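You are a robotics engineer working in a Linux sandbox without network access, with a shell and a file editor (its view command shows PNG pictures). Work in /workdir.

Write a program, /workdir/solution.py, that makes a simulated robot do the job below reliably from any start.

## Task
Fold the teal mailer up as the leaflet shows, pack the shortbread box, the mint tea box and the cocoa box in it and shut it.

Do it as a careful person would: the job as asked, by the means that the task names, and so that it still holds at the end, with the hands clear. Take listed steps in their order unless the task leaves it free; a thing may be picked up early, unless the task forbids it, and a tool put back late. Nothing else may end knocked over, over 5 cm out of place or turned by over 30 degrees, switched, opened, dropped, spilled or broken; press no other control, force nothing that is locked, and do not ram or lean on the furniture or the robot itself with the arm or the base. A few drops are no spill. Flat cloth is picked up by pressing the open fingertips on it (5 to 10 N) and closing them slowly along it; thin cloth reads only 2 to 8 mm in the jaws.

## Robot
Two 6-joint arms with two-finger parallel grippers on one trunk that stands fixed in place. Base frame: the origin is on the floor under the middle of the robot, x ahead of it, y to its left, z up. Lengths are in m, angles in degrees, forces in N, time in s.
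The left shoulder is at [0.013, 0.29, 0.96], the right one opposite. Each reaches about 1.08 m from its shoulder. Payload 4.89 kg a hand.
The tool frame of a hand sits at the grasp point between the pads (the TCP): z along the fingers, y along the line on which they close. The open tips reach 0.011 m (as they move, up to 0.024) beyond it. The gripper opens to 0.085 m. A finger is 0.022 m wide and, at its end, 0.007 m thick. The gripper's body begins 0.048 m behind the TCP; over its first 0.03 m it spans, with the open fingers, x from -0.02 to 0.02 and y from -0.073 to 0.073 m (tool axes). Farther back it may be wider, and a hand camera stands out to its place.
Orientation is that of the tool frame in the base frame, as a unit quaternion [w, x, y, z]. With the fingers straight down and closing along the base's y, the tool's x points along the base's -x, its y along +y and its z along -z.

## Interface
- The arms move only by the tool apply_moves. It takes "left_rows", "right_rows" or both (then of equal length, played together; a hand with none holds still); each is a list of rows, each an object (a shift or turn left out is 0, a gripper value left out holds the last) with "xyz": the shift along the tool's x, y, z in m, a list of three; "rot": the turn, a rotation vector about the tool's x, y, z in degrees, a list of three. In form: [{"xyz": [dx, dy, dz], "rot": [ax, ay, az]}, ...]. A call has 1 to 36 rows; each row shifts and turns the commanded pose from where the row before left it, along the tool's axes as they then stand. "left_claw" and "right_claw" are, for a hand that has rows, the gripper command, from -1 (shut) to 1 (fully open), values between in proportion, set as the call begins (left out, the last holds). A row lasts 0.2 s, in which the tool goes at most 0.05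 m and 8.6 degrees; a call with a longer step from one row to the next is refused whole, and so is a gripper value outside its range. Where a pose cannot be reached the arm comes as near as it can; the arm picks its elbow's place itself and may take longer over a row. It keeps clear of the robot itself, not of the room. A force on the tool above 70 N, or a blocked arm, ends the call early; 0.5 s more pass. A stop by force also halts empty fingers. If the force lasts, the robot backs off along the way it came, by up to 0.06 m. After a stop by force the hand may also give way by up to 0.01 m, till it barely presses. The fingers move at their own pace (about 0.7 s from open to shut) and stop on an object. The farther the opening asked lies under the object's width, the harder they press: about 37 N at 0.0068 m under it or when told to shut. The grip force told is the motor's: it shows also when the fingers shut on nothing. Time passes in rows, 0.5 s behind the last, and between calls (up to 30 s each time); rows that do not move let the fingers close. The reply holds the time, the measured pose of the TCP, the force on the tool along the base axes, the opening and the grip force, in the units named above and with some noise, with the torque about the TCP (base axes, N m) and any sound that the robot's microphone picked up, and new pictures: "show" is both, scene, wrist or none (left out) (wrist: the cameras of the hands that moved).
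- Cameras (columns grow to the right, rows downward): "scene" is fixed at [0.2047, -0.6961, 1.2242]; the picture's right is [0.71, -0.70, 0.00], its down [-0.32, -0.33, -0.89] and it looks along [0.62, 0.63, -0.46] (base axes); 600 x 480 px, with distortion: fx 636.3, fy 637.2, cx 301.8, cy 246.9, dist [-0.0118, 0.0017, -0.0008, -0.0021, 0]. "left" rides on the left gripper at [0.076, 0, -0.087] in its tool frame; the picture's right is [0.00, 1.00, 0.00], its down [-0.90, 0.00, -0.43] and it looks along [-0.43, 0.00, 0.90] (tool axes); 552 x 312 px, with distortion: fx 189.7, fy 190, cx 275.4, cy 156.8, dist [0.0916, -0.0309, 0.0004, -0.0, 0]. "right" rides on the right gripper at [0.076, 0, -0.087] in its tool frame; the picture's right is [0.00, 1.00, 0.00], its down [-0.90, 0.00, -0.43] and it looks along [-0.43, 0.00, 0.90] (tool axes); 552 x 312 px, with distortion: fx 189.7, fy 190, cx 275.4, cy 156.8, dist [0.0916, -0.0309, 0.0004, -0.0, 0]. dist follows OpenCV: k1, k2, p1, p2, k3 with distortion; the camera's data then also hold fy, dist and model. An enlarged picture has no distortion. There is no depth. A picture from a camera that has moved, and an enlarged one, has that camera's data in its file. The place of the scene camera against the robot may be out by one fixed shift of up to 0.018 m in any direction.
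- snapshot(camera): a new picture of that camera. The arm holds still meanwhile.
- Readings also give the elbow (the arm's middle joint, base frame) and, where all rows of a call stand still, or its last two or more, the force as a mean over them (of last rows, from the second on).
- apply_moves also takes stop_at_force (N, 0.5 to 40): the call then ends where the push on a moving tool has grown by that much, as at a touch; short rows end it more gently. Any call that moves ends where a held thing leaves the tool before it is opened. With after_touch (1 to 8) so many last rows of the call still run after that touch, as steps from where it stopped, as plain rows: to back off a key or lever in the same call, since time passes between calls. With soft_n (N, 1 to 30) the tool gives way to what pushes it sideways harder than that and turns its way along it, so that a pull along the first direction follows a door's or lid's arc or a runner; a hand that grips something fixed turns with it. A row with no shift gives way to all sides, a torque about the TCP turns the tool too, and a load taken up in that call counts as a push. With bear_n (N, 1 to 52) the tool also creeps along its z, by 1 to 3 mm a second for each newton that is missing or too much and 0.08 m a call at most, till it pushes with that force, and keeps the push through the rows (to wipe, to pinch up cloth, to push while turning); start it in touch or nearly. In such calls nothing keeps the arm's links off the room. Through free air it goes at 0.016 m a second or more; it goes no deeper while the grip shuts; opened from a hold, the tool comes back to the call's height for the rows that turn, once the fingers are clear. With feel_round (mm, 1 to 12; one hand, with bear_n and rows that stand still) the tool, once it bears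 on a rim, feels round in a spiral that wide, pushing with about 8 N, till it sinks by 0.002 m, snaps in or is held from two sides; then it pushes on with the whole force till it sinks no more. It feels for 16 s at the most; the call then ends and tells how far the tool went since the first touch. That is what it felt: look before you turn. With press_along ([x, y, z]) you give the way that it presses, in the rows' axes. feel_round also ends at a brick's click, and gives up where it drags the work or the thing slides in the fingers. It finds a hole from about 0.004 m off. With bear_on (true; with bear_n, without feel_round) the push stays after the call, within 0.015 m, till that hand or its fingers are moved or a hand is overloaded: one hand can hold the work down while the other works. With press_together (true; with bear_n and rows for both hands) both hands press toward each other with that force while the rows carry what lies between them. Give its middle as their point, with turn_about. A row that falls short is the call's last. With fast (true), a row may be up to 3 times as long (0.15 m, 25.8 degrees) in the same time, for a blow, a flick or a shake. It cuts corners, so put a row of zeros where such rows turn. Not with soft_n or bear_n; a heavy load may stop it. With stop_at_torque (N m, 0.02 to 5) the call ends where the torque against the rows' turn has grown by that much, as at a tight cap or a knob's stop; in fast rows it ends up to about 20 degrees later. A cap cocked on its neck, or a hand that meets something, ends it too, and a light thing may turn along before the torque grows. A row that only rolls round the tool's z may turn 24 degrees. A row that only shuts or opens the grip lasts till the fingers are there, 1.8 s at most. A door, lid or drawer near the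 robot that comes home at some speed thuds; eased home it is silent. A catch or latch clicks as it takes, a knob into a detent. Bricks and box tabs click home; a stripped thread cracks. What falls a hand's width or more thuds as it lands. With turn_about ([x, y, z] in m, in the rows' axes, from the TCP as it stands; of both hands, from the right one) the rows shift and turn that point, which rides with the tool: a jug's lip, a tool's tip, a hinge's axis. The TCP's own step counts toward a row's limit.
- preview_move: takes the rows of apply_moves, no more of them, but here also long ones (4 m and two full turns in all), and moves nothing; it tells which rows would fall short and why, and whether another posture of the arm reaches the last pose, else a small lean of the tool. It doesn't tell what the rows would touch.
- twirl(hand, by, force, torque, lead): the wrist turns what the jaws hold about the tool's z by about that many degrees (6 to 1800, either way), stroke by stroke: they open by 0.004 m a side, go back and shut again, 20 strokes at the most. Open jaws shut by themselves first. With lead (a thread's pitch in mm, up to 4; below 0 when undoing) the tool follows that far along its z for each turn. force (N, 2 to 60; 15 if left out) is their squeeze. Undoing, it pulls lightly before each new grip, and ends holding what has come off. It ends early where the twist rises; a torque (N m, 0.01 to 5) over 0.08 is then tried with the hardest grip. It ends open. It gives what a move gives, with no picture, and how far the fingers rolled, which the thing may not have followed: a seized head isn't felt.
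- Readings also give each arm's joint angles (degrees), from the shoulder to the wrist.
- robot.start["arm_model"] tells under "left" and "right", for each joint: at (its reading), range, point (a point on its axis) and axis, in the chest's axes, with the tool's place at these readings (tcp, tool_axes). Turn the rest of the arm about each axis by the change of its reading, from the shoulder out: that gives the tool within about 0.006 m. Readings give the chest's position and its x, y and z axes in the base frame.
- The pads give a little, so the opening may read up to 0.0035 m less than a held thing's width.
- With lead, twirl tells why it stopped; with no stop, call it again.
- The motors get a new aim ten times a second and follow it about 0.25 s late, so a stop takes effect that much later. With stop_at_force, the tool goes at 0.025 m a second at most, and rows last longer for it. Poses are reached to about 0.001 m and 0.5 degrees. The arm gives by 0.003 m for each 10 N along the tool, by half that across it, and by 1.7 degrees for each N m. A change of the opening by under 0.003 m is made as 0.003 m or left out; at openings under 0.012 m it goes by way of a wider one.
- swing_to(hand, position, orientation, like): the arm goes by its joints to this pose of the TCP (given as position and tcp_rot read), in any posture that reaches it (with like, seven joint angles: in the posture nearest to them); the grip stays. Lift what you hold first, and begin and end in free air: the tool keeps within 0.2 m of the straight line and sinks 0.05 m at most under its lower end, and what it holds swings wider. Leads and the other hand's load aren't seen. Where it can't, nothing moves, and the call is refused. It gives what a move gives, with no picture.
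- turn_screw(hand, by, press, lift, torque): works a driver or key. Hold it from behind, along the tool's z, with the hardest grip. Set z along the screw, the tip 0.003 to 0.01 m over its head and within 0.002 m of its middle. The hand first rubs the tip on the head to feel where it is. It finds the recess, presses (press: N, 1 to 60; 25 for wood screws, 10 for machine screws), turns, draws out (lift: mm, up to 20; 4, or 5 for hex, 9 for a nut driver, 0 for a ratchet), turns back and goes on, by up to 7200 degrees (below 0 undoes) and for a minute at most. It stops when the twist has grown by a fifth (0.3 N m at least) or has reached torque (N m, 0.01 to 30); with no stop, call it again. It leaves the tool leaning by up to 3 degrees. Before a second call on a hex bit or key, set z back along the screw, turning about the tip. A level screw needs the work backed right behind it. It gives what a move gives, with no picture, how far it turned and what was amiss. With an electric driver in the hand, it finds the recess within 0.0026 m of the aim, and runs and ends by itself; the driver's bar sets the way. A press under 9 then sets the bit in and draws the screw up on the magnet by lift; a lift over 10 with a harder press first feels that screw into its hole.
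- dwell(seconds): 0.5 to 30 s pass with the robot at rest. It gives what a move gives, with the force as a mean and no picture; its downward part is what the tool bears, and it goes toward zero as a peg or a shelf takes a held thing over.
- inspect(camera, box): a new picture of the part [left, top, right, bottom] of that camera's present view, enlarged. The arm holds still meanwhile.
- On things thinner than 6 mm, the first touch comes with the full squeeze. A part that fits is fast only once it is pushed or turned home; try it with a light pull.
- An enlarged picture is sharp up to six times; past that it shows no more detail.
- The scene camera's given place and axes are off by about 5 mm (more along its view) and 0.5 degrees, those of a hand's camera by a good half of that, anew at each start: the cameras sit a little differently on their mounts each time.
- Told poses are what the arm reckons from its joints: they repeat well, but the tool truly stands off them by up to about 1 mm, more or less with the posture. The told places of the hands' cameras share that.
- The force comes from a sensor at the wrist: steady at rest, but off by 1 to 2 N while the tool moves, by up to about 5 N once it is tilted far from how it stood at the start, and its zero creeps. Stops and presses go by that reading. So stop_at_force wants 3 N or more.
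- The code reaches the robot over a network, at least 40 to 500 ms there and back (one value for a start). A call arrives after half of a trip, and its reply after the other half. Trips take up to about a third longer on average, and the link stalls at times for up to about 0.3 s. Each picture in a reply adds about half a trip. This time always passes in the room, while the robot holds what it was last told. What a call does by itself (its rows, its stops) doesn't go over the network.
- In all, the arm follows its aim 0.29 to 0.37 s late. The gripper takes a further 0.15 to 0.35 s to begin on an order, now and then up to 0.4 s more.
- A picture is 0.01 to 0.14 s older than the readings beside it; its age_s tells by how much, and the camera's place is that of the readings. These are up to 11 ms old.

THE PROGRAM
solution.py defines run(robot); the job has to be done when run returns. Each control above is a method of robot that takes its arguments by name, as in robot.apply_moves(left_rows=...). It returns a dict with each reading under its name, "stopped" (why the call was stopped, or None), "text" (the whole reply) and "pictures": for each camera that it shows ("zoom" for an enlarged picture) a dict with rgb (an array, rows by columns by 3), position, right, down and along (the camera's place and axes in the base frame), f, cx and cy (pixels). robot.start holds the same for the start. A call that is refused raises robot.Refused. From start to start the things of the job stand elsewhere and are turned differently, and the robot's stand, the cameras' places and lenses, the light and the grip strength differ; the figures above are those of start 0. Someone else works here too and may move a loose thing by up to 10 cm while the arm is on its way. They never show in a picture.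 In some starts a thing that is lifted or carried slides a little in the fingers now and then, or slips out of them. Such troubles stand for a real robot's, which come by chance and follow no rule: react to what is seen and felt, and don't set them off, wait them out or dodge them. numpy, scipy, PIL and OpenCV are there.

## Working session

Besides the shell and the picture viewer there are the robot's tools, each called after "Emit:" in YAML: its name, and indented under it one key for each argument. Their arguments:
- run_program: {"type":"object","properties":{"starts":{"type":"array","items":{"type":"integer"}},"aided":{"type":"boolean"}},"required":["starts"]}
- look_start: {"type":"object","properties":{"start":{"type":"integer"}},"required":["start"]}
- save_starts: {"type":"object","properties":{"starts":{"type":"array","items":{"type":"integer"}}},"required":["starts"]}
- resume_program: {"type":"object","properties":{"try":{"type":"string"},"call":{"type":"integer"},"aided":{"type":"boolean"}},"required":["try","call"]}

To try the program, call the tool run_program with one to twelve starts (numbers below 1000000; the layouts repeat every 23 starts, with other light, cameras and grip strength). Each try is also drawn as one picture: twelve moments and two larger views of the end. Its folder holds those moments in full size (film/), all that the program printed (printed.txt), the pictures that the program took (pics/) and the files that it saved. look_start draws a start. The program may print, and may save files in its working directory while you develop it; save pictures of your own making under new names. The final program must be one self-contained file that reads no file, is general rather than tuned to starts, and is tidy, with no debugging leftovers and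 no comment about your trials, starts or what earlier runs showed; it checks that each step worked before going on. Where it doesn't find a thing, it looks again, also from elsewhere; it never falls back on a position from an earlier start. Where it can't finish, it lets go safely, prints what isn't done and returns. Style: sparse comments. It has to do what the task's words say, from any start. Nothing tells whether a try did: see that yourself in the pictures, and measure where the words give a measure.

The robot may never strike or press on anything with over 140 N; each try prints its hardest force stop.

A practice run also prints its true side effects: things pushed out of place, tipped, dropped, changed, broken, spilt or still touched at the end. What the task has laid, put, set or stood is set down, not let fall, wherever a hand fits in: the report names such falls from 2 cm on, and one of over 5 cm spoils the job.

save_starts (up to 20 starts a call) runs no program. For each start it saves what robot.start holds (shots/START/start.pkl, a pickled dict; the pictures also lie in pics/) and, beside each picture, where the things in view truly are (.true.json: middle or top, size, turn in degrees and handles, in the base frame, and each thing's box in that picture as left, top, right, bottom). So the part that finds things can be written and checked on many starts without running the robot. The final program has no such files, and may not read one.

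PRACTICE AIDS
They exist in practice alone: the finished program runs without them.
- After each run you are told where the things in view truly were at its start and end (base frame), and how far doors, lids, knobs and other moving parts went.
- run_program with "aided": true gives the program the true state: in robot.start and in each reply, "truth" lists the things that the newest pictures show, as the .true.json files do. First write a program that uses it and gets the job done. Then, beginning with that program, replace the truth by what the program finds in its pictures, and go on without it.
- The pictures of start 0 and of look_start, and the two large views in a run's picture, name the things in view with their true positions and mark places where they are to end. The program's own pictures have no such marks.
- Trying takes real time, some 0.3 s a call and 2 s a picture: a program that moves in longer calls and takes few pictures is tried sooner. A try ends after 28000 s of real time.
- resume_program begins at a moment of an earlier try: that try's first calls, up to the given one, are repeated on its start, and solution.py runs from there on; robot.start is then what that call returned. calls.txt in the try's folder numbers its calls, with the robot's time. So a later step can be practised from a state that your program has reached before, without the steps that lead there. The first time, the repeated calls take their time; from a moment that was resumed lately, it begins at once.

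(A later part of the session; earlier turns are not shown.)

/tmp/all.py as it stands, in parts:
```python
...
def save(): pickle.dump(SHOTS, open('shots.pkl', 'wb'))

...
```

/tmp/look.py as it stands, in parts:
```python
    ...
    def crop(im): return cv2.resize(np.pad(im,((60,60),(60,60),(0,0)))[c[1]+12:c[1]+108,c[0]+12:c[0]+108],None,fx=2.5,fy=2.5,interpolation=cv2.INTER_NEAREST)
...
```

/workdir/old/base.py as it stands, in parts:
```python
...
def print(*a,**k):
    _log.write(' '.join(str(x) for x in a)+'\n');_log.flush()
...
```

View /workdir/v/leaflet.png

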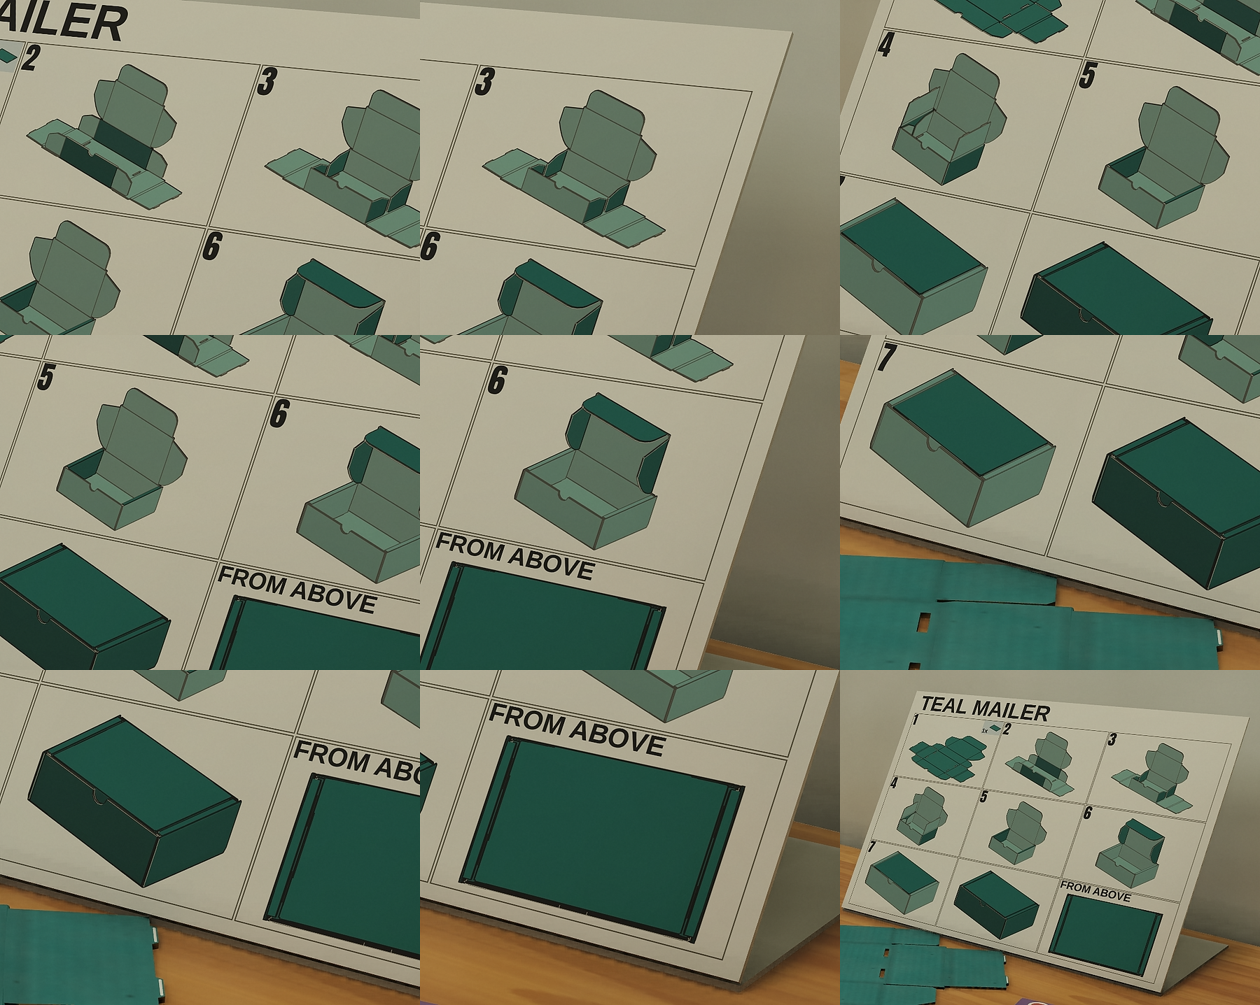

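Emit:
run_program:
  starts: [20,21,22,105,106,107,108,109,110,111]

```text
start 20: the program ran to its end; ended at 921 s after 381 calls; force stops 0; side effects: none; picture: runs/075_start20/film.png
truly, at the start (base frame, m): teal mailer middle [0.714, -0.059, 0.741], turned -84.0 degrees; shortbread box middle [0.918, -0.421, 0.755], turned 147.0 degrees; teal mailer inside top [0.718, -0.059, 0.743], turned -84.0 degrees; mint tea box middle [0.869, 0.19, 0.758], turned 139.0 degrees; cocoa box middle [0.827, -0.368, 0.757], turned 78.0 degrees; teal mailer left front ear middle [0.615, 0.047, 0.741], turned to -0.0 degrees (shut 90.0, open 0.0); teal mailer left inner wall middle [0.694, 0.128, 0.741], turned to 0.0 degrees (shut 90.0, open 0.0); teal mailer left wall top middle [0.698, 0.096, 0.741], turned to 0.0 degrees (shut 90.0, open 0.0); teal mailer left outer wall middle [0.701, 0.063, 0.741], turned to -0.0 degrees (shut 90.0, open 0.0); teal mailer front wall middle [0.626, -0.068, 0.741], turned to 0.0 degrees (shut 90.0, open 0.0); teal mailer left back ear middle [0.788, 0.065, 0.741], turned to 0.0 degrees (shut 90.0, open 0.0); teal mailer right front ear middle [0.639, -0.184, 0.741], turned to -0.0 degrees (shut 90.0, open 0.0); teal mailer back wall middle [0.802, -0.05, 0.741], turned to -0.0 degrees (shut 90.0, open 0.0); teal mailer right inner wall middle [0.733, -0.247, 0.741], turned to 0.0 degrees (shut 90.0, open 0.0); teal mailer right wall top middle [0.73, -0.214, 0.741], turned to 0.0 degrees (shut 90.0, open 0.0); teal mailer left lid wing middle [0.879, 0.062, 0.741], turned to 0.0 degrees (shut 90.0, open 0.0)
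truly, at the end (base frame, m): teal mailer middle [0.681, -0.04, 0.741], turned -89.0 degrees; teal mailer right wall top middle [0.682, -0.13, 0.8], turned to 94.2 degrees (shut 90.0, open 0.0); teal mailer left wall top middle [0.679, 0.05, 0.8], turned to 93.8 degrees (shut 90.0, open 0.0); teal mailer right outer wall middle [0.683, -0.133, 0.771], turned to 89.6 degrees (shut 90.0, open 0.0); teal mailer left outer wall middle [0.679, 0.054, 0.771], turned to 89.6 degrees (shut 90.0, open 0.0); teal mailer right lid wing middle [0.682, -0.119, 0.777], turned to 96.3 degrees (shut 90.0, open 0.0); teal mailer right inner wall middle [0.682, -0.126, 0.771], turned to 85.1 degrees (shut 90.0, open 0.0); teal mailer left inner wall middle [0.679, 0.047, 0.771], turned to 85.4 degrees (shut 90.0, open 0.0); teal mailer lid middle [0.681, -0.04, 0.799], turned to 90.5 degrees (shut 90.0, open 0.0); teal mailer front wall middle [0.621, -0.041, 0.771], turned to 89.2 degrees (shut 90.0, open 0.0); teal mailer tuck flap middle [0.624, -0.041, 0.771], turned to 89.1 degrees (shut 90.0, open 0.0); teal mailer back wall middle [0.739, -0.039, 0.771], turned to 91.2 degrees (shut 90.0, open 0.0)
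truly, parts that move: teal mailer left front ear turns from 90 (shut) to 0 (open) degrees: -0 at the start, -75.3 to 167.8 on the way, 89.8 at the end; teal mailer left inner wall turns from 90 (shut) to 0 (open) degrees: 0 at the start, 0 to 99.3 on the way, 85.4 at the end; teal mailer left wall top turns from 90 (shut) to 0 (open) degrees: 0 at the start, 0 to 111.6 on the way, 93.8 at the end; teal mailer left outer wall turns from 90 (shut) to 0 (open) degrees: -0 at the start, -0 to 90.6 on the way, 89.6 at the end; teal mailer front wall turns from 90 (shut) to 0 (open) degrees: 0 at the start, -0.7 to 160.1 on the way, 89.2 at the end; teal mailer left back ear turns from 90 (shut) to 0 (open) degrees: 0 at the start, -68.5 to 166.3 on the way, 89.7 at the end; teal mailer right front ear turns from 90 (shut) to 0 (open) degrees: -0 at the start, -74.4 to 168.7 on the way, 89.5 at the end; teal mailer back wall turns from 90 (shut) to 0 (open) degrees: -0 at the start, -0.5 to 158 on the way, 91.2 at the end
The mailer is folded, packed and shut.

start 21: the program ran to its end; ended at 862 s after 380 calls; force stops 0; side effects: none; picture: runs/075_start21/film.png
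truly, at the start (base frame, m): teal mailer middle [0.76, -0.099, 0.741], turned -27.0 degrees; shortbread box middle [0.751, -0.348, 0.755], turned -157.0 degrees; teal mailer inside top [0.762, -0.096, 0.743], turned -27.0 degrees; mint tea box middle [0.672, 0.178, 0.758], turned 1.0 degrees; cocoa box middle [0.843, -0.347, 0.757], turned 179.0 degrees; teal mailer left lid wing middle [0.746, 0.105, 0.741], turned to 0.0 degrees (shut 90.0, open 0.0); teal mailer left back ear middle [0.695, 0.031, 0.741], turned to 0.0 degrees (shut 90.0, open 0.0); teal mailer lid middle [0.839, 0.058, 0.741], turned to -0.0 degrees (shut 90.0, open 0.0); teal mailer tuck flap middle [0.876, 0.132, 0.741], turned to -0.0 degrees (shut 90.0, open 0.0); teal mailer left inner wall middle [0.592, -0.015, 0.741], turned to 0.0 degrees (shut 90.0, open 0.0); teal mailer left wall top middle [0.621, -0.029, 0.741], turned to 0.0 degrees (shut 90.0, open 0.0); teal mailer left outer wall middle [0.65, -0.044, 0.741], turned to -0.0 degrees (shut 90.0, open 0.0); teal mailer back wall middle [0.8, -0.02, 0.741], turned to -0.0 degrees (shut 90.0, open 0.0); teal mailer front wall middle [0.72, -0.178, 0.741], turned to 0.0 degrees (shut 90.0, open 0.0); teal mailer left front ear middle [0.617, -0.125, 0.741], turned to -0.0 degrees (shut 90.0, open 0.0); teal mailer right front ear middle [0.824, -0.229, 0.741], turned to -0.0 degrees (shut 90.0, open 0.0)
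truly, at the end (base frame, m): teal mailer middle [0.683, -0.039, 0.741], turned -90.0 degrees; teal mailer right wall top middle [0.683, -0.129, 0.8], turned to 94.0 degrees (shut 90.0, open 0.0); teal mailer left wall top middle [0.683, 0.051, 0.8], turned to 94.3 degrees (shut 90.0, open 0.0); teal mailer left outer wall middle [0.683, 0.054, 0.771], turned to 89.6 degrees (shut 90.0, open 0.0); teal mailer right outer wall middle [0.683, -0.133, 0.771], turned to 89.6 degrees (shut 90.0, open 0.0); teal mailer right lid wing middle [0.683, -0.119, 0.778], turned to 95.5 degrees (shut 90.0, open 0.0); teal mailer left inner wall middle [0.683, 0.047, 0.771], turned to 85.0 degrees (shut 90.0, open 0.0); teal mailer lid middle [0.683, -0.039, 0.8], turned to 89.7 degrees (shut 90.0, open 0.0); teal mailer tuck flap middle [0.627, -0.039, 0.773], turned to 89.9 degrees (shut 90.0, open 0.0); teal mailer front wall middle [0.624, -0.039, 0.771], turned to 89.2 degrees (shut 90.0, open 0.0); teal mailer back wall middle [0.741, -0.039, 0.771], turned to 91.2 degrees (shut 90.0, open 0.0)
truly, parts that move: teal mailer left lid wing turns from 90 (shut) to 0 (open) degrees: 0 at the start, 0 to 161.4 on the way, 94.9 at the end; teal mailer left back ear turns from 90 (shut) to 0 (open) degrees: 0 at the start, -68.5 to 166.3 on the way, 89.5 at the end; teal mailer lid turns from 90 (shut) to 0 (open) degrees: -0 at the start, -32.9 to 89.7 on the way, 89.7 at the end; teal mailer tuck flap turns from 90 (shut) to 0 (open) degrees: -0 at the start, -1.2 to 110.8 on the way, 89.9 at the end; teal mailer left inner wall turns from 90 (shut) to 0 (open) degrees: 0 at the start, 0 to 98.2 on the way, 85 at the end; teal mailer left wall top turns from 90 (shut) to 0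 (open) degrees: 0 at the start, 0 to 114.3 on the way, 94.3 at the end; teal mailer left outer wall turns from 90 (shut) to 0 (open) degrees: -0 at the start, -0 to 90.5 on the way, 89.6 at the end; teal mailer back wall turns from 90 (shut) to 0 (open) degrees: -0 at the start, -0.4 to 158 on the way, 91.2 at the end
The mailer is folded, packed and shut.

start 22: the program ran to its end; ended at 831 s after 372 calls; force stops 0; side effects: none; picture: runs/075_start22/film.png
truly, at the start (base frame, m): teal mailer middle [0.76, -0.189, 0.741], turned -116.0 degrees; shortbread box middle [0.829, -0.44, 0.755], turned 98.0 degrees; teal mailer inside top [0.764, -0.191, 0.743], turned -116.0 degrees; mint tea box middle [0.797, 0.175, 0.758], turned 175.0 degrees; cocoa box middle [0.97, -0.437, 0.757], turned 93.0 degrees; teal mailer right inner wall middle [0.677, -0.358, 0.741], turned to 0.0 degrees (shut 90.0, open 0.0); teal mailer right wall top middle [0.691, -0.329, 0.741], turned to 0.0 degrees (shut 90.0, open 0.0); teal mailer right outer wall middle [0.706, -0.3, 0.741], turned to -0.0 degrees (shut 90.0, open 0.0); teal mailer right back ear middle [0.787, -0.332, 0.741], turned to 0.0 degrees (shut 90.0, open 0.0); teal mailer right front ear middle [0.631, -0.255, 0.741], turned to -0.0 degrees (shut 90.0, open 0.0); teal mailer left front ear middle [0.733, -0.047, 0.741], turned to -0.0 degrees (shut 90.0, open 0.0); teal mailer right lid wing middle [0.873, -0.36, 0.741], turned to 0.0 degrees (shut 90.0, open 0.0); teal mailer front wall middle [0.681, -0.151, 0.741], turned to 0.0 degrees (shut 90.0, open 0.0); teal mailer back wall middle [0.84, -0.229, 0.741], turned to -0.0 degrees (shut 90.0, open 0.0); teal mailer left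 wall top middle [0.829, -0.05, 0.741], turned to 0.0 degrees (shut 90.0, open 0.0); teal mailer left outer wall middle [0.814, -0.079, 0.741], turned to -0.0 degrees (shut 90.0, open 0.0)
truly, at the end (base frame, m): teal mailer middle [0.682, -0.039, 0.741], turned -90.0 degrees; teal mailer right wall top middle [0.682, -0.129, 0.8], turned to 94.3 degrees (shut 90.0, open 0.0); teal mailer left wall top middle [0.682, 0.051, 0.8], turned to 93.0 degrees (shut 90.0, open 0.0); teal mailer right outer wall middle [0.682, -0.133, 0.771], turned to 89.6 degrees (shut 90.0, open 0.0); teal mailer left outer wall middle [0.682, 0.054, 0.771], turned to 89.5 degrees (shut 90.0, open 0.0); teal mailer right lid wing middle [0.682, -0.119, 0.778], turned to 96.6 degrees (shut 90.0, open 0.0); teal mailer right inner wall middle [0.682, -0.126, 0.771], turned to 85.9 degrees (shut 90.0, open 0.0); teal mailer left inner wall middle [0.682, 0.047, 0.771], turned to 86.3 degrees (shut 90.0, open 0.0); teal mailer lid middle [0.682, -0.039, 0.8], turned to 89.7 degrees (shut 90.0, open 0.0); teal mailer tuck flap middle [0.626, -0.039, 0.773], turned to 89.9 degrees (shut 90.0, open 0.0); teal mailer front wall middle [0.623, -0.039, 0.771], turned to 89.2 degrees (shut 90.0, open 0.0); teal mailer back wall middle [0.74, -0.039, 0.771], turned to 91.2 degrees (shut 90.0, open 0.0)
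truly, parts that move: teal mailer right inner wall turns from 90 (shut) to 0 (open) degrees: 0 at the start, 0 to 109.6 on the way, 85.9 at the end; teal mailer right wall top turns from 90 (shut) to 0 (open) degrees: 0 at the start, 0 to 114.4 on the way, 94.3 at the end; teal mailer right outer wall turns from 90 (shut) to 0 (open) degrees: -0 at the start, -0 to 90.1 on the way, 89.6 at the end; teal mailer right back ear turns from 90 (shut) to 0 (open) degrees: 0 at the start, -66 to 166.3 on the way, 89.5 at the end; teal mailer right front ear turns from 90 (shut) to 0 (open) degrees: -0 at the start, -73.7 to 169 on the way, 89.5 at the end; teal mailer left front ear turns from 90 (shut) to 0 (open) degrees: -0 at the start, -75.2 to 166.6 on the way, 89.5 at the end; teal mailer right lid wing turns from 90 (shut) to 0 (open) degrees: 0 at the start, 0 to 164.7 on the way, 96.6 at the end; teal mailer front wall turns from 90 (shut) to 0 (open) degrees: 0 at the start, -0.9 to 160.1 on the way, 89.2 at the end
The mailer is folded, packed and shut.

start 105: the program ran to its end; ended at 1064 s after 425 calls; force stops 0; side effects: none; picture: runs/075_start105/film.png
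truly, at the start (base frame, m): teal mailer middle [0.84, -0.057, 0.741], turned 89.0 degrees; shortbread box middle [0.925, -0.351, 0.755], turned 73.0 degrees; teal mailer inside top [0.836, -0.057, 0.743], turned 89.0 degrees; mint tea box middle [1.001, 0.193, 0.758], turned -64.0 degrees; cocoa box middle [0.665, -0.282, 0.757], turned -165.0 degrees; teal mailer right lid wing middle [0.665, 0.05, 0.741], turned to 0.0 degrees (shut 90.0, open 0.0); teal mailer right back ear middle [0.755, 0.06, 0.741], turned to 0.0 degrees (shut 90.0, open 0.0); teal mailer right inner wall middle [0.844, 0.131, 0.741], turned to 0.0 degrees (shut 90.0, open 0.0); teal mailer right wall top middle [0.843, 0.099, 0.741], turned to 0.0 degrees (shut 90.0, open 0.0); teal mailer left lid wing middle [0.662, -0.158, 0.741], turned to 0.0 degrees (shut 90.0, open 0.0); teal mailer left back ear middle [0.751, -0.172, 0.741], turned to 0.0 degrees (shut 90.0, open 0.0); teal mailer left inner wall middle [0.837, -0.245, 0.741], turned to 0.0 degrees (shut 90.0, open 0.0); teal mailer right outer wall middle [0.842, 0.066, 0.741], turned to -0.0 degrees (shut 90.0, open 0.0); teal mailer left wall top middle [0.837, -0.213, 0.741], turned to 0.0 degrees (shut 90.0, open 0.0); teal mailer left outer wall middle [0.838, -0.18, 0.741], turned to -0.0 degrees (shut 90.0, open 0.0); teal mailer lid middle [0.665, -0.054, 0.741], turned to -0.0 degrees (shut 90.0, open 0.0)
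truly, at the end (base frame, m): teal mailer middle [0.685, -0.04, 0.741], turned -90.0 degrees; teal mailer left wall top middle [0.685, 0.05, 0.8], turned to 93.5 degrees (shut 90.0, open 0.0); teal mailer right wall top middle [0.685, -0.13, 0.8], turned to 94.3 degrees (shut 90.0, open 0.0); teal mailer left outer wall middle [0.685, 0.054, 0.771], turned to 89.6 degrees (shut 90.0, open 0.0); teal mailer right outer wall middle [0.685, -0.134, 0.771], turned to 89.6 degrees (shut 90.0, open 0.0); teal mailer left inner wall middle [0.685, 0.047, 0.771], turned to 86.6 degrees (shut 90.0, open 0.0); teal mailer right lid wing middle [0.684, -0.12, 0.777], turned to 95.1 degrees (shut 90.0, open 0.0); teal mailer right inner wall middle [0.685, -0.126, 0.771], turned to 85.0 degrees (shut 90.0, open 0.0); teal mailer lid middle [0.685, -0.04, 0.799], turned to 90.2 degrees (shut 90.0, open 0.0); teal mailer tuck flap middle [0.628, -0.04, 0.772], turned to 89.4 degrees (shut 90.0, open 0.0); teal mailer front wall middle [0.625, -0.04, 0.771], turned to 89.2 degrees (shut 90.0, open 0.0); teal mailer back wall middle [0.743, -0.04, 0.771], turned to 91.1 degrees (shut 90.0, open 0.0)
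truly, parts that move: teal mailer right lid wing turns from 90 (shut) to 0 (open) degrees: 0 at the start, -0.1 to 161.1 on the way, 95.1 at the end; teal mailer right back ear turns from 90 (shut) to 0 (open) degrees: 0 at the start, -66.4 to 168 on the way, 89.5 at the end; teal mailer right inner wall turns from 90 (shut) to 0 (open) degrees: 0 at the start, 0 to 98.5 on the way, 85 at the end; teal mailer right wall top turns from 90 (shut) to 0 (open) degrees: 0 at the start, 0 to 114.9 on the way, 94.3 at the end; teal mailer left lid wing turns from 90 (shut) to 0 (open) degrees: 0 at the start, 0 to 165.2 on the way, 94.4 at the end; teal mailer left back ear turns from 90 (shut) to 0 (open) degrees: 0 at the start, -66.4 to 166.7 on the way, 89.5 at the end; teal mailer left inner wall turns from 90 (shut) to 0 (open) degrees: 0 at the start, 0 to 109.6 on the way, 86.6 at the end; teal mailer right outer wall turns from 90 (shut) to 0 (open) degrees: -0 at the start, -0 to 90.5 on the way, 89.6 at the end
The mailer is folded, packed and shut.

start 106: the program ran to its end; ended at 883 s after 361 calls; force stops 0; side effects: none; picture: runs/075_start106/film.png
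truly, at the start (base frame, m): teal mailer middle [0.683, -0.176, 0.741], turned -113.0 degrees; shortbread box middle [0.72, -0.406, 0.755], turned 42.0 degrees; teal mailer inside top [0.687, -0.178, 0.743], turned -113.0 degrees; mint tea box middle [0.96, 0.175, 0.758], turned -144.0 degrees; cocoa box middle [0.86, -0.431, 0.757], turned -46.0 degrees; teal mailer right inner wall middle [0.61, -0.35, 0.741], turned to 0.0 degrees (shut 90.0, open 0.0); teal mailer right wall top middle [0.622, -0.32, 0.741], turned to 0.0 degrees (shut 90.0, open 0.0); teal mailer right outer wall middle [0.635, -0.29, 0.741], turned to -0.0 degrees (shut 90.0, open 0.0); teal mailer left front ear middle [0.648, -0.035, 0.741], turned to -0.0 degrees (shut 90.0, open 0.0); teal mailer right back ear middle [0.718, -0.317, 0.741], turned to 0.0 degrees (shut 90.0, open 0.0); teal mailer right front ear middle [0.558, -0.249, 0.741], turned to -0.0 degrees (shut 90.0, open 0.0); teal mailer left inner wall middle [0.757, -0.003, 0.741], turned to 0.0 degrees (shut 90.0, open 0.0); teal mailer left wall top middle [0.744, -0.033, 0.741], turned to 0.0 degrees (shut 90.0, open 0.0); teal mailer right lid wing middle [0.805, -0.341, 0.741], turned to 0.0 degrees (shut 90.0, open 0.0); teal mailer front wall middle [0.602, -0.142, 0.741], turned to 0.0 degrees (shut 90.0, open 0.0); teal mailer left outer wall middle [0.731, -0.063, 0.741], turned to -0.0 degrees (shut 90.0, open 0.0)
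truly, at the end (base frame, m): teal mailer middle [0.689, -0.04, 0.741], turned -95.0 degrees; teal mailer left wall top middle [0.696, 0.05, 0.8], turned to 94.1 degrees (shut 90.0, open 0.0); teal mailer right wall top middle [0.681, -0.13, 0.8], turned to 94.2 degrees (shut 90.0, open 0.0); teal mailer left outer wall middle [0.697, 0.053, 0.771], turned to 89.6 degrees (shut 90.0, open 0.0); teal mailer right outer wall middle [0.68, -0.133, 0.771], turned to 89.6 degrees (shut 90.0, open 0.0); teal mailer left inner wall middle [0.696, 0.046, 0.771], turned to 85.9 degrees (shut 90.0, open 0.0); teal mailer right inner wall middle [0.681, -0.127, 0.771], turned to 85.7 degrees (shut 90.0, open 0.0); teal mailer right lid wing middle [0.681, -0.12, 0.777], turned to 94.7 degrees (shut 90.0, open 0.0); teal mailer lid middle [0.689, -0.04, 0.799], turned to 90.7 degrees (shut 90.0, open 0.0); teal mailer front wall middle [0.629, -0.035, 0.771], turned to 89.2 degrees (shut 90.0, open 0.0); teal mailer tuck flap middle [0.632, -0.035, 0.771], turned to 88.9 degrees (shut 90.0, open 0.0); teal mailer back wall middle [0.747, -0.045, 0.771], turned to 91.2 degrees (shut 90.0, open 0.0)
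truly, parts that move: teal mailer right inner wall turns from 90 (shut) to 0 (open) degrees: 0 at the start, 0 to 107.6 on the way, 85.7 at the end; teal mailer right wall top turns from 90 (shut) to 0 (open) degrees: 0 at the start, 0 to 114.6 on the way, 94.2 at the end; teal mailer right outer wall turns from 90 (shut) to 0 (open) degrees: -0 at the start, -0 to 90.2 on the way, 89.6 at the end; teal mailer left front ear turns from 90 (shut) to 0 (open) degrees: -0 at the start, -75 to 168.9 on the way, 89.5 at the end; teal mailer right back ear turns from 90 (shut) to 0 (open) degrees: 0 at the start, -68.6 to 167.5 on the way, 89.5 at the end; teal mailer right front ear turns from 90 (shut) to 0 (open) degrees: -0 at the start, -73.3 to 169.1 on the way, 89.5 at the end; teal mailer left inner wall turns from 90 (shut) to 0 (open) degrees: 0 at the start, 0 to 109.5 on the way, 85.9 at the end; teal mailer left wall top turns from 90 (shut) to 0 (open) degrees: 0 at the start, 0 to 114.8 on the way, 94.1 at the end
The mailer is folded, packed and shut.

start 107: the program ran to its end; ended at 996 s after 385 calls; force stops 0; side effects: none; picture: runs/075_start107/film.png
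truly, at the start (base frame, m): teal mailer middle [0.678, -0.146, 0.741], turned -78.0 degrees; shortbread box middle [0.93, -0.444, 0.755], turned -47.0 degrees; teal mailer inside top [0.682, -0.145, 0.743], turned -78.0 degrees; mint tea box middle [0.925, 0.164, 0.758], turned -79.0 degrees; cocoa box middle [0.924, -0.302, 0.757], turned 23.0 degrees; teal mailer left inner wall middle [0.64, 0.038, 0.741], turned to 0.0 degrees (shut 90.0, open 0.0); teal mailer left wall top middle [0.647, 0.006, 0.741], turned to 0.0 degrees (shut 90.0, open 0.0); teal mailer left front ear middle [0.569, -0.05, 0.741], turned to -0.0 degrees (shut 90.0, open 0.0); teal mailer left outer wall middle [0.653, -0.026, 0.741], turned to -0.0 degrees (shut 90.0, open 0.0); teal mailer left back ear middle [0.74, -0.015, 0.741], turned to 0.0 degrees (shut 90.0, open 0.0); teal mailer right inner wall middle [0.716, -0.331, 0.741], turned to 0.0 degrees (shut 90.0, open 0.0); teal mailer right wall top middle [0.709, -0.299, 0.741], turned to 0.0 degrees (shut 90.0, open 0.0); teal mailer right front ear middle [0.616, -0.278, 0.741], turned to -0.0 degrees (shut 90.0, open 0.0); teal mailer right outer wall middle [0.703, -0.267, 0.741], turned to -0.0 degrees (shut 90.0, open 0.0); teal mailer front wall middle [0.592, -0.164, 0.741], turned to 0.0 degrees (shut 90.0, open 0.0); teal mailer right back ear middle [0.787, -0.242, 0.741], turned to 0.0 degrees (shut 90.0, open 0.0)
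truly, at the end (base frame, m): teal mailer middle [0.684, -0.039, 0.741], turned -90.0 degrees; teal mailer left wall top middle [0.684, 0.051, 0.8], turned to 94.1 degrees (shut 90.0, open 0.0); teal mailer right wall top middle [0.685, -0.13, 0.8], turned to 94.7 degrees (shut 90.0, open 0.0); teal mailer left outer wall middle [0.684, 0.054, 0.771], turned to 89.6 degrees (shut 90.0, open 0.0); teal mailer right outer wall middle [0.685, -0.133, 0.771], turned to 89.6 degrees (shut 90.0, open 0.0); teal mailer left inner wall middle [0.684, 0.047, 0.771], turned to 85.2 degrees (shut 90.0, open 0.0); teal mailer right inner wall middle [0.685, -0.126, 0.771], turned to 84.6 degrees (shut 90.0, open 0.0); teal mailer right lid wing middle [0.685, -0.119, 0.777], turned to 96.9 degrees (shut 90.0, open 0.0); teal mailer lid middle [0.685, -0.039, 0.799], turned to 90.8 degrees (shut 90.0, open 0.0); teal mailer front wall middle [0.625, -0.04, 0.771], turned to 89.2 degrees (shut 90.0, open 0.0); teal mailer tuck flap middle [0.628, -0.04, 0.77], turned to 88.8 degrees (shut 90.0, open 0.0); teal mailer back wall middle [0.743, -0.039, 0.771], turned to 91.2 degrees (shut 90.0, open 0.0)
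truly, parts that move: teal mailer left inner wall turns from 90 (shut) to 0 (open) degrees: 0 at the start, 0 to 98.7 on the way, 85.2 at the end; teal mailer left wall top turns from 90 (shut) to 0 (open) degrees: 0 at the start, 0 to 116.7 on the way, 94.1 at the end; teal mailer left front ear turns from 90 (shut) to 0 (open) degrees: -0 at the start, -75.4 to 170.5 on the way, 90 at the end; teal mailer left outer wall turns from 90 (shut) to 0 (open) degrees: -0 at the start, -0 to 90.6 on the way, 89.6 at the end; teal mailer left back ear turns from 90 (shut) to 0 (open) degrees: 0 at the start, -67 to 167 on the way, 90 at the end; teal mailer right inner wall turns from 90 (shut) to 0 (open) degrees: 0 at the start, 0 to 98.5 on the way, 84.6 at the end; teal mailer right wall top turns from 90 (shut) to 0 (open) degrees: 0 at the start, 0 to 114.8 on the way, 94.7 at the end; teal mailer right front ear turns from 90 (shut) to 0 (open) degrees: -0 at the start, -72.2 to 167.7 on the way, 89.5 at the end
The mailer is folded, packed and shut.

start 108: the program ran to its end; ended at 1014 s after 378 calls; force stops 0; side effects: none; picture: runs/075_start108/film.png
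truly, at the start (base frame, m): teal mailer middle [0.746, -0.184, 0.741], turned 36.0 degrees; shortbread box middle [0.782, -0.44, 0.755], turned 122.0 degrees; teal mailer inside top [0.744, -0.181, 0.743], turned 36.0 degrees; mint tea box middle [0.914, 0.12, 0.758], turned -88.0 degrees; cocoa box middle [0.968, -0.314, 0.757], turned 21.0 degrees; teal mailer tuck flap middle [0.592, 0.024, 0.741], turned to -0.0 degrees (shut 90.0, open 0.0); teal mailer lid middle [0.642, -0.043, 0.741], turned to -0.0 degrees (shut 90.0, open 0.0); teal mailer left inner wall middle [0.594, -0.296, 0.741], turned to 0.0 degrees (shut 90.0, open 0.0); teal mailer right lid wing middle [0.725, 0.019, 0.741], turned to 0.0 degrees (shut 90.0, open 0.0); teal mailer left front ear middle [0.704, -0.323, 0.741], turned to -0.0 degrees (shut 90.0, open 0.0); teal mailer left wall top middle [0.62, -0.277, 0.741], turned to 0.0 degrees (shut 90.0, open 0.0); teal mailer left lid wing middle [0.558, -0.104, 0.741], turned to 0.0 degrees (shut 90.0, open 0.0); teal mailer left outer wall middle [0.647, -0.257, 0.741], turned to -0.0 degrees (shut 90.0, open 0.0); teal mailer back wall middle [0.693, -0.113, 0.741], turned to -0.0 degrees (shut 90.0, open 0.0); teal mailer right back ear middle [0.788, -0.045, 0.741], turned to 0.0 degrees (shut 90.0, open 0.0); teal mailer left back ear middle [0.601, -0.183, 0.741], turned to 0.0 degrees (shut 90.0, open 0.0)
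truly, at the end (base frame, m): teal mailer middle [0.683, -0.04, 0.741], turned -90.0 degrees; teal mailer right wall top middle [0.684, -0.13, 0.8], turned to 94.4 degrees (shut 90.0, open 0.0); teal mailer left wall top middle [0.683, 0.05, 0.8], turned to 94.4 degrees (shut 90.0, open 0.0); teal mailer right outer wall middle [0.684, -0.133, 0.771], turned to 89.6 degrees (shut 90.0, open 0.0); teal mailer left outer wall middle [0.683, 0.054, 0.771], turned to 89.6 degrees (shut 90.0, open 0.0); teal mailer right inner wall middle [0.684, -0.126, 0.771], turned to 85.4 degrees (shut 90.0, open 0.0); teal mailer right lid wing middle [0.684, -0.119, 0.777], turned to 96.2 degrees (shut 90.0, open 0.0); teal mailer left inner wall middle [0.683, 0.047, 0.771], turned to 84.9 degrees (shut 90.0, open 0.0); teal mailer left lid wing middle [0.683, 0.04, 0.777], turned to 95.5 degrees (shut 90.0, open 0.0); teal mailer lid middle [0.684, -0.04, 0.798], turned to 91.1 degrees (shut 90.0, open 0.0); teal mailer front wall middle [0.624, -0.04, 0.771], turned to 89.2 degrees (shut 90.0, open 0.0); teal mailer tuck flap middle [0.627, -0.04, 0.77], turned to 88.5 degrees (shut 90.0, open 0.0); teal mailer back wall middle [0.742, -0.04, 0.771], turned to 91.2 degrees (shut 90.0, open 0.0)
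truly, parts that move: teal mailer tuck flap turns from 90 (shut) to 0 (open) degrees: -0 at the start, -1.2 to 111.2 on the way, 88.5 at the end; teal mailer lid turns from 90 (shut) to 0 (open) degrees: -0 at the start, -35.2 to 91.1 on the way, 91.1 at the end; teal mailer left inner wall turns from 90 (shut) to 0 (open) degrees: 0 at the start, 0 to 99.9 on the way, 84.9 at the end; teal mailer right lid wing turns from 90 (shut) to 0 (open) degrees: 0 at the start, 0 to 162.3 on the way, 96.2 at the end; teal mailer left front ear turns from 90 (shut) to 0 (open) degrees: -0 at the start, -74.3 to 167.9 on the way, 89.5 at the end; teal mailer left wall top turns from 90 (shut) to 0 (open) degrees: 0 at the start, 0 to 112.7 on the way, 94.4 at the end; teal mailer left lid wing turns from 90 (shut) to 0 (open) degrees: 0 at the start, 0 to 161.9 on the way, 95.5 at the end; teal mailer left outer wall turns from 90 (shut) to 0 (open) degrees: -0 at the start, -0.1 to 90.6 on the way, 89.6 at the end
The mailer is folded, packed and shut.

start 109: the program ran to its end; ended at 909 s after 383 calls; force stops 0; side effects: none; picture: runs/075_start109/film.png
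truly, at the start (base frame, m): teal mailer middle [0.8, -0.004, 0.741], turned 146.0 degrees; shortbread box middle [0.927, -0.258, 0.755], turned 99.0 degrees; teal mailer inside top [0.798, -0.007, 0.743], turned 146.0 degrees; mint tea box middle [0.896, 0.199, 0.758], turned 1.0 degrees; cocoa box middle [0.798, -0.326, 0.757], turned -37.0 degrees; teal mailer right inner wall middle [0.643, 0.1, 0.741], turned to 0.0 degrees (shut 90.0, open 0.0); teal mailer right wall top middle [0.67, 0.082, 0.741], turned to 0.0 degrees (shut 90.0, open 0.0); teal mailer tuck flap middle [0.657, -0.22, 0.741], turned to -0.0 degrees (shut 90.0, open 0.0); teal mailer right outer wall middle [0.697, 0.064, 0.741], turned to -0.0 degrees (shut 90.0, open 0.0); teal mailer right front ear middle [0.751, 0.133, 0.741], turned to -0.0 degrees (shut 90.0, open 0.0); teal mailer right back ear middle [0.655, -0.012, 0.741], turned to 0.0 degrees (shut 90.0, open 0.0); teal mailer lid middle [0.703, -0.15, 0.741], turned to -0.0 degrees (shut 90.0, open 0.0); teal mailer left lid wing middle [0.789, -0.208, 0.741], turned to 0.0 degrees (shut 90.0, open 0.0); teal mailer right lid wing middle [0.616, -0.094, 0.741], turned to 0.0 degrees (shut 90.0, open 0.0); teal mailer back wall middle [0.751, -0.078, 0.741], turned to -0.0 degrees (shut 90.0, open 0.0); teal mailer left back ear middle [0.848, -0.141, 0.741], turned to 0.0 degrees (shut 90.0, open 0.0)
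truly, at the end (base frame, m): teal mailer middle [0.682, -0.04, 0.741], turned -90.0 degrees; teal mailer right wall top middle [0.682, -0.13, 0.8], turned to 94.5 degrees (shut 90.0, open 0.0); teal mailer left wall top middle [0.682, 0.05, 0.8], turned to 93.6 degrees (shut 90.0, open 0.0); teal mailer right outer wall middle [0.682, -0.134, 0.771], turned to 89.6 degrees (shut 90.0, open 0.0); teal mailer left outer wall middle [0.682, 0.053, 0.771], turned to 89.6 degrees (shut 90.0, open 0.0); teal mailer right lid wing middle [0.681, -0.12, 0.778], turned to 95.1 degrees (shut 90.0, open 0.0); teal mailer left inner wall middle [0.682, 0.047, 0.771], turned to 86.4 degrees (shut 90.0, open 0.0); teal mailer lid middle [0.682, -0.04, 0.799], turned to 89.9 degrees (shut 90.0, open 0.0); teal mailer tuck flap middle [0.625, -0.04, 0.772], turned to 89.7 degrees (shut 90.0, open 0.0); teal mailer front wall middle [0.622, -0.04, 0.771], turned to 89.2 degrees (shut 90.0, open 0.0); teal mailer back wall middle [0.74, -0.04, 0.771], turned to 91.2 degrees (shut 90.0, open 0.0)
truly, parts that move: teal mailer right inner wall turns from 90 (shut) to 0 (open) degrees: 0 at the start, 0 to 97.6 on the way, 84.8 at the end; teal mailer right wall top turns from 90 (shut) to 0 (open) degrees: 0 at the start, 0 to 114.5 on the way, 94.5 at the end; teal mailer tuck flap turns from 90 (shut) to 0 (open) degrees: -0 at the start, -1.2 to 110.5 on the way, 89.7 at the end; teal mailer right outer wall turns from 90 (shut) to 0 (open) degrees: -0 at the start, -0.5 to 90.5 on the way, 89.6 at the end; teal mailer right front ear turns from 90 (shut) to 0 (open) degrees: -0 at the start, -73.3 to 170.2 on the way, 89.5 at the end; teal mailer right back ear turns from 90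 (shut) to 0 (open) degrees: 0 at the start, -69.6 to 165 on the way, 89.5 at the end; teal mailer lid turns from 90 (shut) to 0 (open) degrees: -0 at the start, -35.6 to 89.9 on the way, 89.9 at the end; teal mailer left lid wing turns from 90 (shut) to 0 (open) degrees: 0 at the start, 0 to 162.5 on the way, 93.4 at the end
The mailer is folded, packed and shut.

start 110: the program ran to its end; ended at 942 s after 379 calls; force stops 0; side effects: none; picture: runs/075_start110/film.png
truly, at the start (base frame, m): teal mailer middle [0.736, -0.064, 0.741], turned -65.0 degrees; shortbread box middle [1.001, -0.323, 0.755], turned 83.0 degrees; teal mailer inside top [0.74, -0.062, 0.743], turned -65.0 degrees; mint tea box middle [0.978, 0.243, 0.758], turned -76.0 degrees; cocoa box middle [0.828, -0.35, 0.757], turned 100.0 degrees; teal mailer right front ear middle [0.705, -0.206, 0.741], turned to -0.0 degrees (shut 90.0, open 0.0); teal mailer right inner wall middle [0.815, -0.235, 0.741], turned to 0.0 degrees (shut 90.0, open 0.0); teal mailer right wall top middle [0.801, -0.205, 0.741], turned to 0.0 degrees (shut 90.0, open 0.0); teal mailer right outer wall middle [0.788, -0.175, 0.741], turned to -0.0 degrees (shut 90.0, open 0.0); teal mailer left inner wall middle [0.657, 0.107, 0.741], turned to 0.0 degrees (shut 90.0, open 0.0); teal mailer front wall middle [0.656, -0.101, 0.741], turned to 0.0 degrees (shut 90.0, open 0.0); teal mailer left wall top middle [0.671, 0.078, 0.741], turned to 0.0 degrees (shut 90.0, open 0.0); teal mailer right back ear middle [0.864, -0.133, 0.741], turned to 0.0 degrees (shut 90.0, open 0.0); teal mailer left front ear middle [0.608, 0.005, 0.741], turned to -0.0 degrees (shut 90.0, open 0.0);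 teal mailer left outer wall middle [0.685, 0.048, 0.741], turned to -0.0 degrees (shut 90.0, open 0.0); teal mailer left back ear middle [0.767, 0.078, 0.741], turned to 0.0 degrees (shut 90.0, open 0.0)
truly, at the end (base frame, m): teal mailer middle [0.684, -0.041, 0.741], turned -90.0 degrees; teal mailer left wall top middle [0.684, 0.049, 0.8], turned to 93.8 degrees (shut 90.0, open 0.0); teal mailer right wall top middle [0.684, -0.131, 0.8], turned to 94.6 degrees (shut 90.0, open 0.0); teal mailer left outer wall middle [0.684, 0.053, 0.771], turned to 89.6 degrees (shut 90.0, open 0.0); teal mailer right outer wall middle [0.684, -0.134, 0.771], turned to 89.6 degrees (shut 90.0, open 0.0); teal mailer left inner wall middle [0.684, 0.046, 0.771], turned to 86.1 degrees (shut 90.0, open 0.0); teal mailer right lid wing middle [0.684, -0.121, 0.777], turned to 94.7 degrees (shut 90.0, open 0.0); teal mailer lid middle [0.685, -0.041, 0.798], turned to 90.9 degrees (shut 90.0, open 0.0); teal mailer front wall middle [0.625, -0.041, 0.771], turned to 89.3 degrees (shut 90.0, open 0.0); teal mailer tuck flap middle [0.628, -0.041, 0.77], turned to 88.6 degrees (shut 90.0, open 0.0); teal mailer back wall middle [0.743, -0.041, 0.771], turned to 91.1 degrees (shut 90.0, open 0.0)
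truly, parts that move: teal mailer right front ear turns from 90 (shut) to 0 (open) degrees: -0 at the start, -73.2 to 166 on the way, 89.5 at the end; teal mailer right inner wall turns from 90 (shut) to 0 (open) degrees: 0 at the start, 0 to 110.1 on the way, 85.4 at the end; teal mailer right wall top turns from 90 (shut) to 0 (open) degrees: 0 at the start, 0 to 114.4 on the way, 94.6 at the end; teal mailer right outer wall turns from 90 (shut) to 0 (open) degrees: -0 at the start, -0.1 to 90.5 on the way, 89.6 at the end; teal mailer left inner wall turns from 90 (shut) to 0 (open) degrees: 0 at the start, 0 to 116.5 on the way, 86.1 at the end; teal mailer front wall turns from 90 (shut) to 0 (open) degrees: 0 at the start, -1.2 to 159.7 on the way, 89.3 at the end; teal mailer left wall top turns from 90 (shut) to 0 (open) degrees: 0 at the start, 0 to 115.9 on the way, 93.8 at the end; teal mailer right back ear turns from 90 (shut) to 0 (open) degrees: 0 at the start, -65.4 to 168.1 on the way, 89.5 at the end
The mailer is folded, packed and shut.

start 111: the program ran to its end; ended at 857 s after 367 calls; force stops 0; side effects: none; picture: runs/075_start111/film.png
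truly, at the start (base frame, m): teal mailer middle [0.722, -0.105, 0.741], turned -92.0 degrees; shortbread box middle [0.722, -0.376, 0.755], turned -18.0 degrees; teal mailer inside top [0.726, -0.105, 0.743], turned -92.0 degrees; mint tea box middle [0.832, 0.192, 0.758], turned 29.0 degrees; cocoa box middle [0.966, -0.348, 0.757], turned -90.0 degrees; teal mailer left front ear middle [0.64, 0.014, 0.741], turned to -0.0 degrees (shut 90.0, open 0.0); teal mailer left inner wall middle [0.73, 0.083, 0.741], turned to 0.0 degrees (shut 90.0, open 0.0); teal mailer left wall top middle [0.729, 0.051, 0.741], turned to 0.0 degrees (shut 90.0, open 0.0); teal mailer right front ear middle [0.63, -0.217, 0.741], turned to -0.0 degrees (shut 90.0, open 0.0); teal mailer right inner wall middle [0.714, -0.293, 0.741], turned to 0.0 degrees (shut 90.0, open 0.0); teal mailer left outer wall middle [0.727, 0.018, 0.741], turned to -0.0 degrees (shut 90.0, open 0.0); teal mailer right wall top middle [0.716, -0.261, 0.741], turned to 0.0 degrees (shut 90.0, open 0.0); teal mailer front wall middle [0.634, -0.101, 0.741], turned to 0.0 degrees (shut 90.0, open 0.0); teal mailer right outer wall middle [0.717, -0.228, 0.741], turned to -0.0 degrees (shut 90.0, open 0.0); teal mailer left back ear middle [0.814, 0.007, 0.741], turned to 0.0 degrees (shut 90.0, open 0.0); teal mailer right back ear middle [0.805, -0.225, 0.741], turned to 0.0 degrees (shut 90.0, open 0.0)
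truly, at the end (base frame, m): teal mailer middle [0.682, -0.039, 0.741], turned -91.0 degrees; teal mailer right wall top middle [0.681, -0.129, 0.8], turned to 92.9 degrees (shut 90.0, open 0.0); teal mailer left wall top middle [0.684, 0.052, 0.8], turned to 94.1 degrees (shut 90.0, open 0.0); teal mailer right outer wall middle [0.681, -0.132, 0.771], turned to 89.5 degrees (shut 90.0, open 0.0); teal mailer left outer wall middle [0.684, 0.055, 0.771], turned to 89.6 degrees (shut 90.0, open 0.0); teal mailer right lid wing middle [0.681, -0.119, 0.777], turned to 94.7 degrees (shut 90.0, open 0.0); teal mailer right inner wall middle [0.681, -0.125, 0.771], turned to 86.4 degrees (shut 90.0, open 0.0); teal mailer left inner wall middle [0.684, 0.048, 0.771], turned to 85.2 degrees (shut 90.0, open 0.0); teal mailer lid middle [0.683, -0.039, 0.799], turned to 90.5 degrees (shut 90.0, open 0.0); teal mailer front wall middle [0.623, -0.038, 0.771], turned to 89.2 degrees (shut 90.0, open 0.0); teal mailer tuck flap middle [0.626, -0.038, 0.771], turned to 89.1 degrees (shut 90.0, open 0.0)
truly, parts that move: teal mailer left front ear turns from 90 (shut) to 0 (open) degrees: -0 at the start, -73.1 to 170 on the way, 89.5 at the end; teal mailer left inner wall turns from 90 (shut) to 0 (open) degrees: 0 at the start, 0 to 100.2 on the way, 85.2 at the end; teal mailer left wall top turns from 90 (shut) to 0 (open) degrees: 0 at the start, 0 to 113.6 on the way, 94.1 at the end; teal mailer right front ear turns from 90 (shut) to 0 (open) degrees: -0 at the start, -73.1 to 169.8 on the way, 89.5 at the end; teal mailer right inner wall turns from 90 (shut) to 0 (open) degrees: 0 at the start, 0 to 107.9 on the way, 86.4 at the end; teal mailer left outer wall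 turns from 90 (shut) to 0 (open) degrees: -0 at the start, -0 to 90.5 on the way, 89.6 at the end; teal mailer right wall top turns from 90 (shut) to 0 (open) degrees: 0 at the start, 0 to 111.8 on the way, 92.9 at the end; teal mailer front wall turns from 90 (shut) to 0 (open) degrees: 0 at the start, -0.7 to 159.4 on the way, 89.2 at the end
The mailer is folded, packed and shut.
```

```bash
cd /workdir && cmp solution.py runs/075_start20/solution.py && echo same; ls runs/075_start20 runs/075_start20/film; ls runs/075_start20/pics | grep png | wc -l; ls runs/075_start20/pics | grep png | tail -14; head -5 runs/075_start20/calls.txt | cut -c1-250; tail -32 runs/075_start20/calls.txt | cut -c1-200; grep -hiE 'stop|block|left the tool|thud' runs/075_*/calls.txt | cut -c1-200 | head -20
```

```text
same
runs/075_start20:
calls.txt
film
film.png
pics
printed.txt
solution.py

runs/075_start20/film:
00_0s.png
01_34s.png
02_69s.png
03_108s.png
04_157s.png
05_224s.png
06_312s.png
07_432s.png
08_595s.png
09_697s.png
10_823s.png
11_921s.png
70
375_left.png
378_left.png
389_right.png
390_left.png
393_right.png
396_right.png
401_right.png
403_right.png
409_right.png
410_left.png
431_right.png
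432_left.png
435_right.png
436_left.png
1 2.0 s apply_moves
2 2.3 s snapshot
3 2.7 s snapshot
4 4.8 s apply_moves
5 5.1 s snapshot
350 838.5 s apply_moves
351 841.1 s apply_moves
352 843.0 s apply_moves
353 849.5 s apply_moves
354 852.1 s apply_moves
355 852.4 s snapshot
356 852.7 s snapshot
357 855.7 s apply_moves
358 857.0 s apply_moves
359 859.5 s apply_moves
360 863.8 s apply_moves
361 869.0 s apply_moves
362 871.5 s apply_moves
363 873.2 s apply_moves
364 879.3 s apply_moves
365 882.0 s apply_moves
366 883.8 s apply_moves
367 885.5 s apply_moves
368 889.2 s dwell
369 891.7 s apply_moves
370 895.4 s apply_moves
371 898.2 s apply_moves
372 901.5 s apply_moves
373 906.2 s dwell
374 909.7 s apply_moves
375 912.4 s apply_moves
376 912.6 s snapshot
377 912.9 s snapshot
378 916.4 s apply_moves
379 916.6 s snapshot
380 917.0 s snapshot
381 921.3 s apply_moves
```

```bash
cd /workdir && cat > tools/ends.py <<'E'
import sys,glob,os
from PIL import Image,ImageDraw
n=sys.argv[1]; runs=sorted(glob.glob(f'runs/{n}_*'),key=lambda d:int(d.split('start')[1]))
W,H=330,200
M=Image.new('RGB',(W*4,H*((len(runs)+1)//2)))
for k,d in enumerate(runs):
    p=sorted(glob.glob(d+'/pics/*.png'))
    a=Image.open(p[-6]).convert('RGB').crop((141,20,411,184)).resize((W,H),Image.LANCZOS)
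    b=Image.open(sorted(glob.glob(d+'/film/*.png'))[-1]).convert('RGB'); b=b.crop((0,110,600,474)).resize((W,H),Image.LANCZOS)
    for j,i in enumerate((a,b)):
        ImageDraw.Draw(i).text((4,4),d.split('_')[1],fill=(255,0,0)); M.paste(i,(W*(2*(k%2)+j),H*(k//2)))
    print(d,len(p),[os.path.basename(x)[:-4].split('_')[1][0] for x in p].count('r'), ''.join(os.path.basename(x)[:-4].split('_')[1][0] for x in p))
M.save('v/ends.png')
E
python3 tools/ends.py 075; cat runs/075_start105/printed.txt
```

```text
runs/075_start20 70 40 lrsrlrlrlrrllrrrrrrrlrlrlrlrlrlrlrlrlrlrlrlrlrlrlrrrrlrlllrlrrrrrlrlrl
runs/075_start21 68 37 lrsrlrlrlllrrrrrlrlrlrlrlrlrlrlrlrlrlrlrlrlrlrlrrrrlrlllrlrrrrrlrlrl
runs/075_start22 68 37 lrsrlrlrlllrrrrrlrlrlrlrlrlrlrlrlrlrlrlrlrlrlrlrrrrlrlllrlrrrrrlrlrl
runs/075_start105 82 43 lrsrlrlrlrrrrlrlrlllrlrlrlrlrlrlrlrlrlrlrlrlrlrlrlrlrlrlrlrlrrrrlrllllrlrrrrrlrlrl
runs/075_start106 64 34 lrsrlrlrlrrllrlrlrlrlrlrlrlrlrlrlrlrlrlrlrlrrrrlrlllrlrrrrrlrlrl
runs/075_start107 70 36 lrsrlrlrlllllrrrlrlrlrlrlrlrlrlrlrlrlrlrlrlrlrlrlrrrrlrlllrlrrrrrlrlrl
runs/075_start108 68 36 lrsrlrlrlllrrrlrlrlrlrlrlrlrlrlrlrlrlrlrlrlrlrlrrrrlrlllrlrrrrrlrlrl
runs/075_start109 68 37 lrsrlrlrlrrllrrrlrlrlrlrlrlrlrlrlrlrlrlrlrlrlrlrrrrlrlllrlrrrrrlrlrl
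runs/075_start110 69 39 lrsrlrlrlrrllrrrrrrlrlrlrlrlrlrlrlrlrlrlrlrlrlrlrrrrlrlllrlrrrrrlrlrl
runs/075_start111 66 36 lrsrlrlrlrrllrrrlrlrlrlrlrlrlrlrlrlrlrlrlrlrlrrrrlrlllrlrrrrrlrlrl
The mailer is folded, packed and shut.
```

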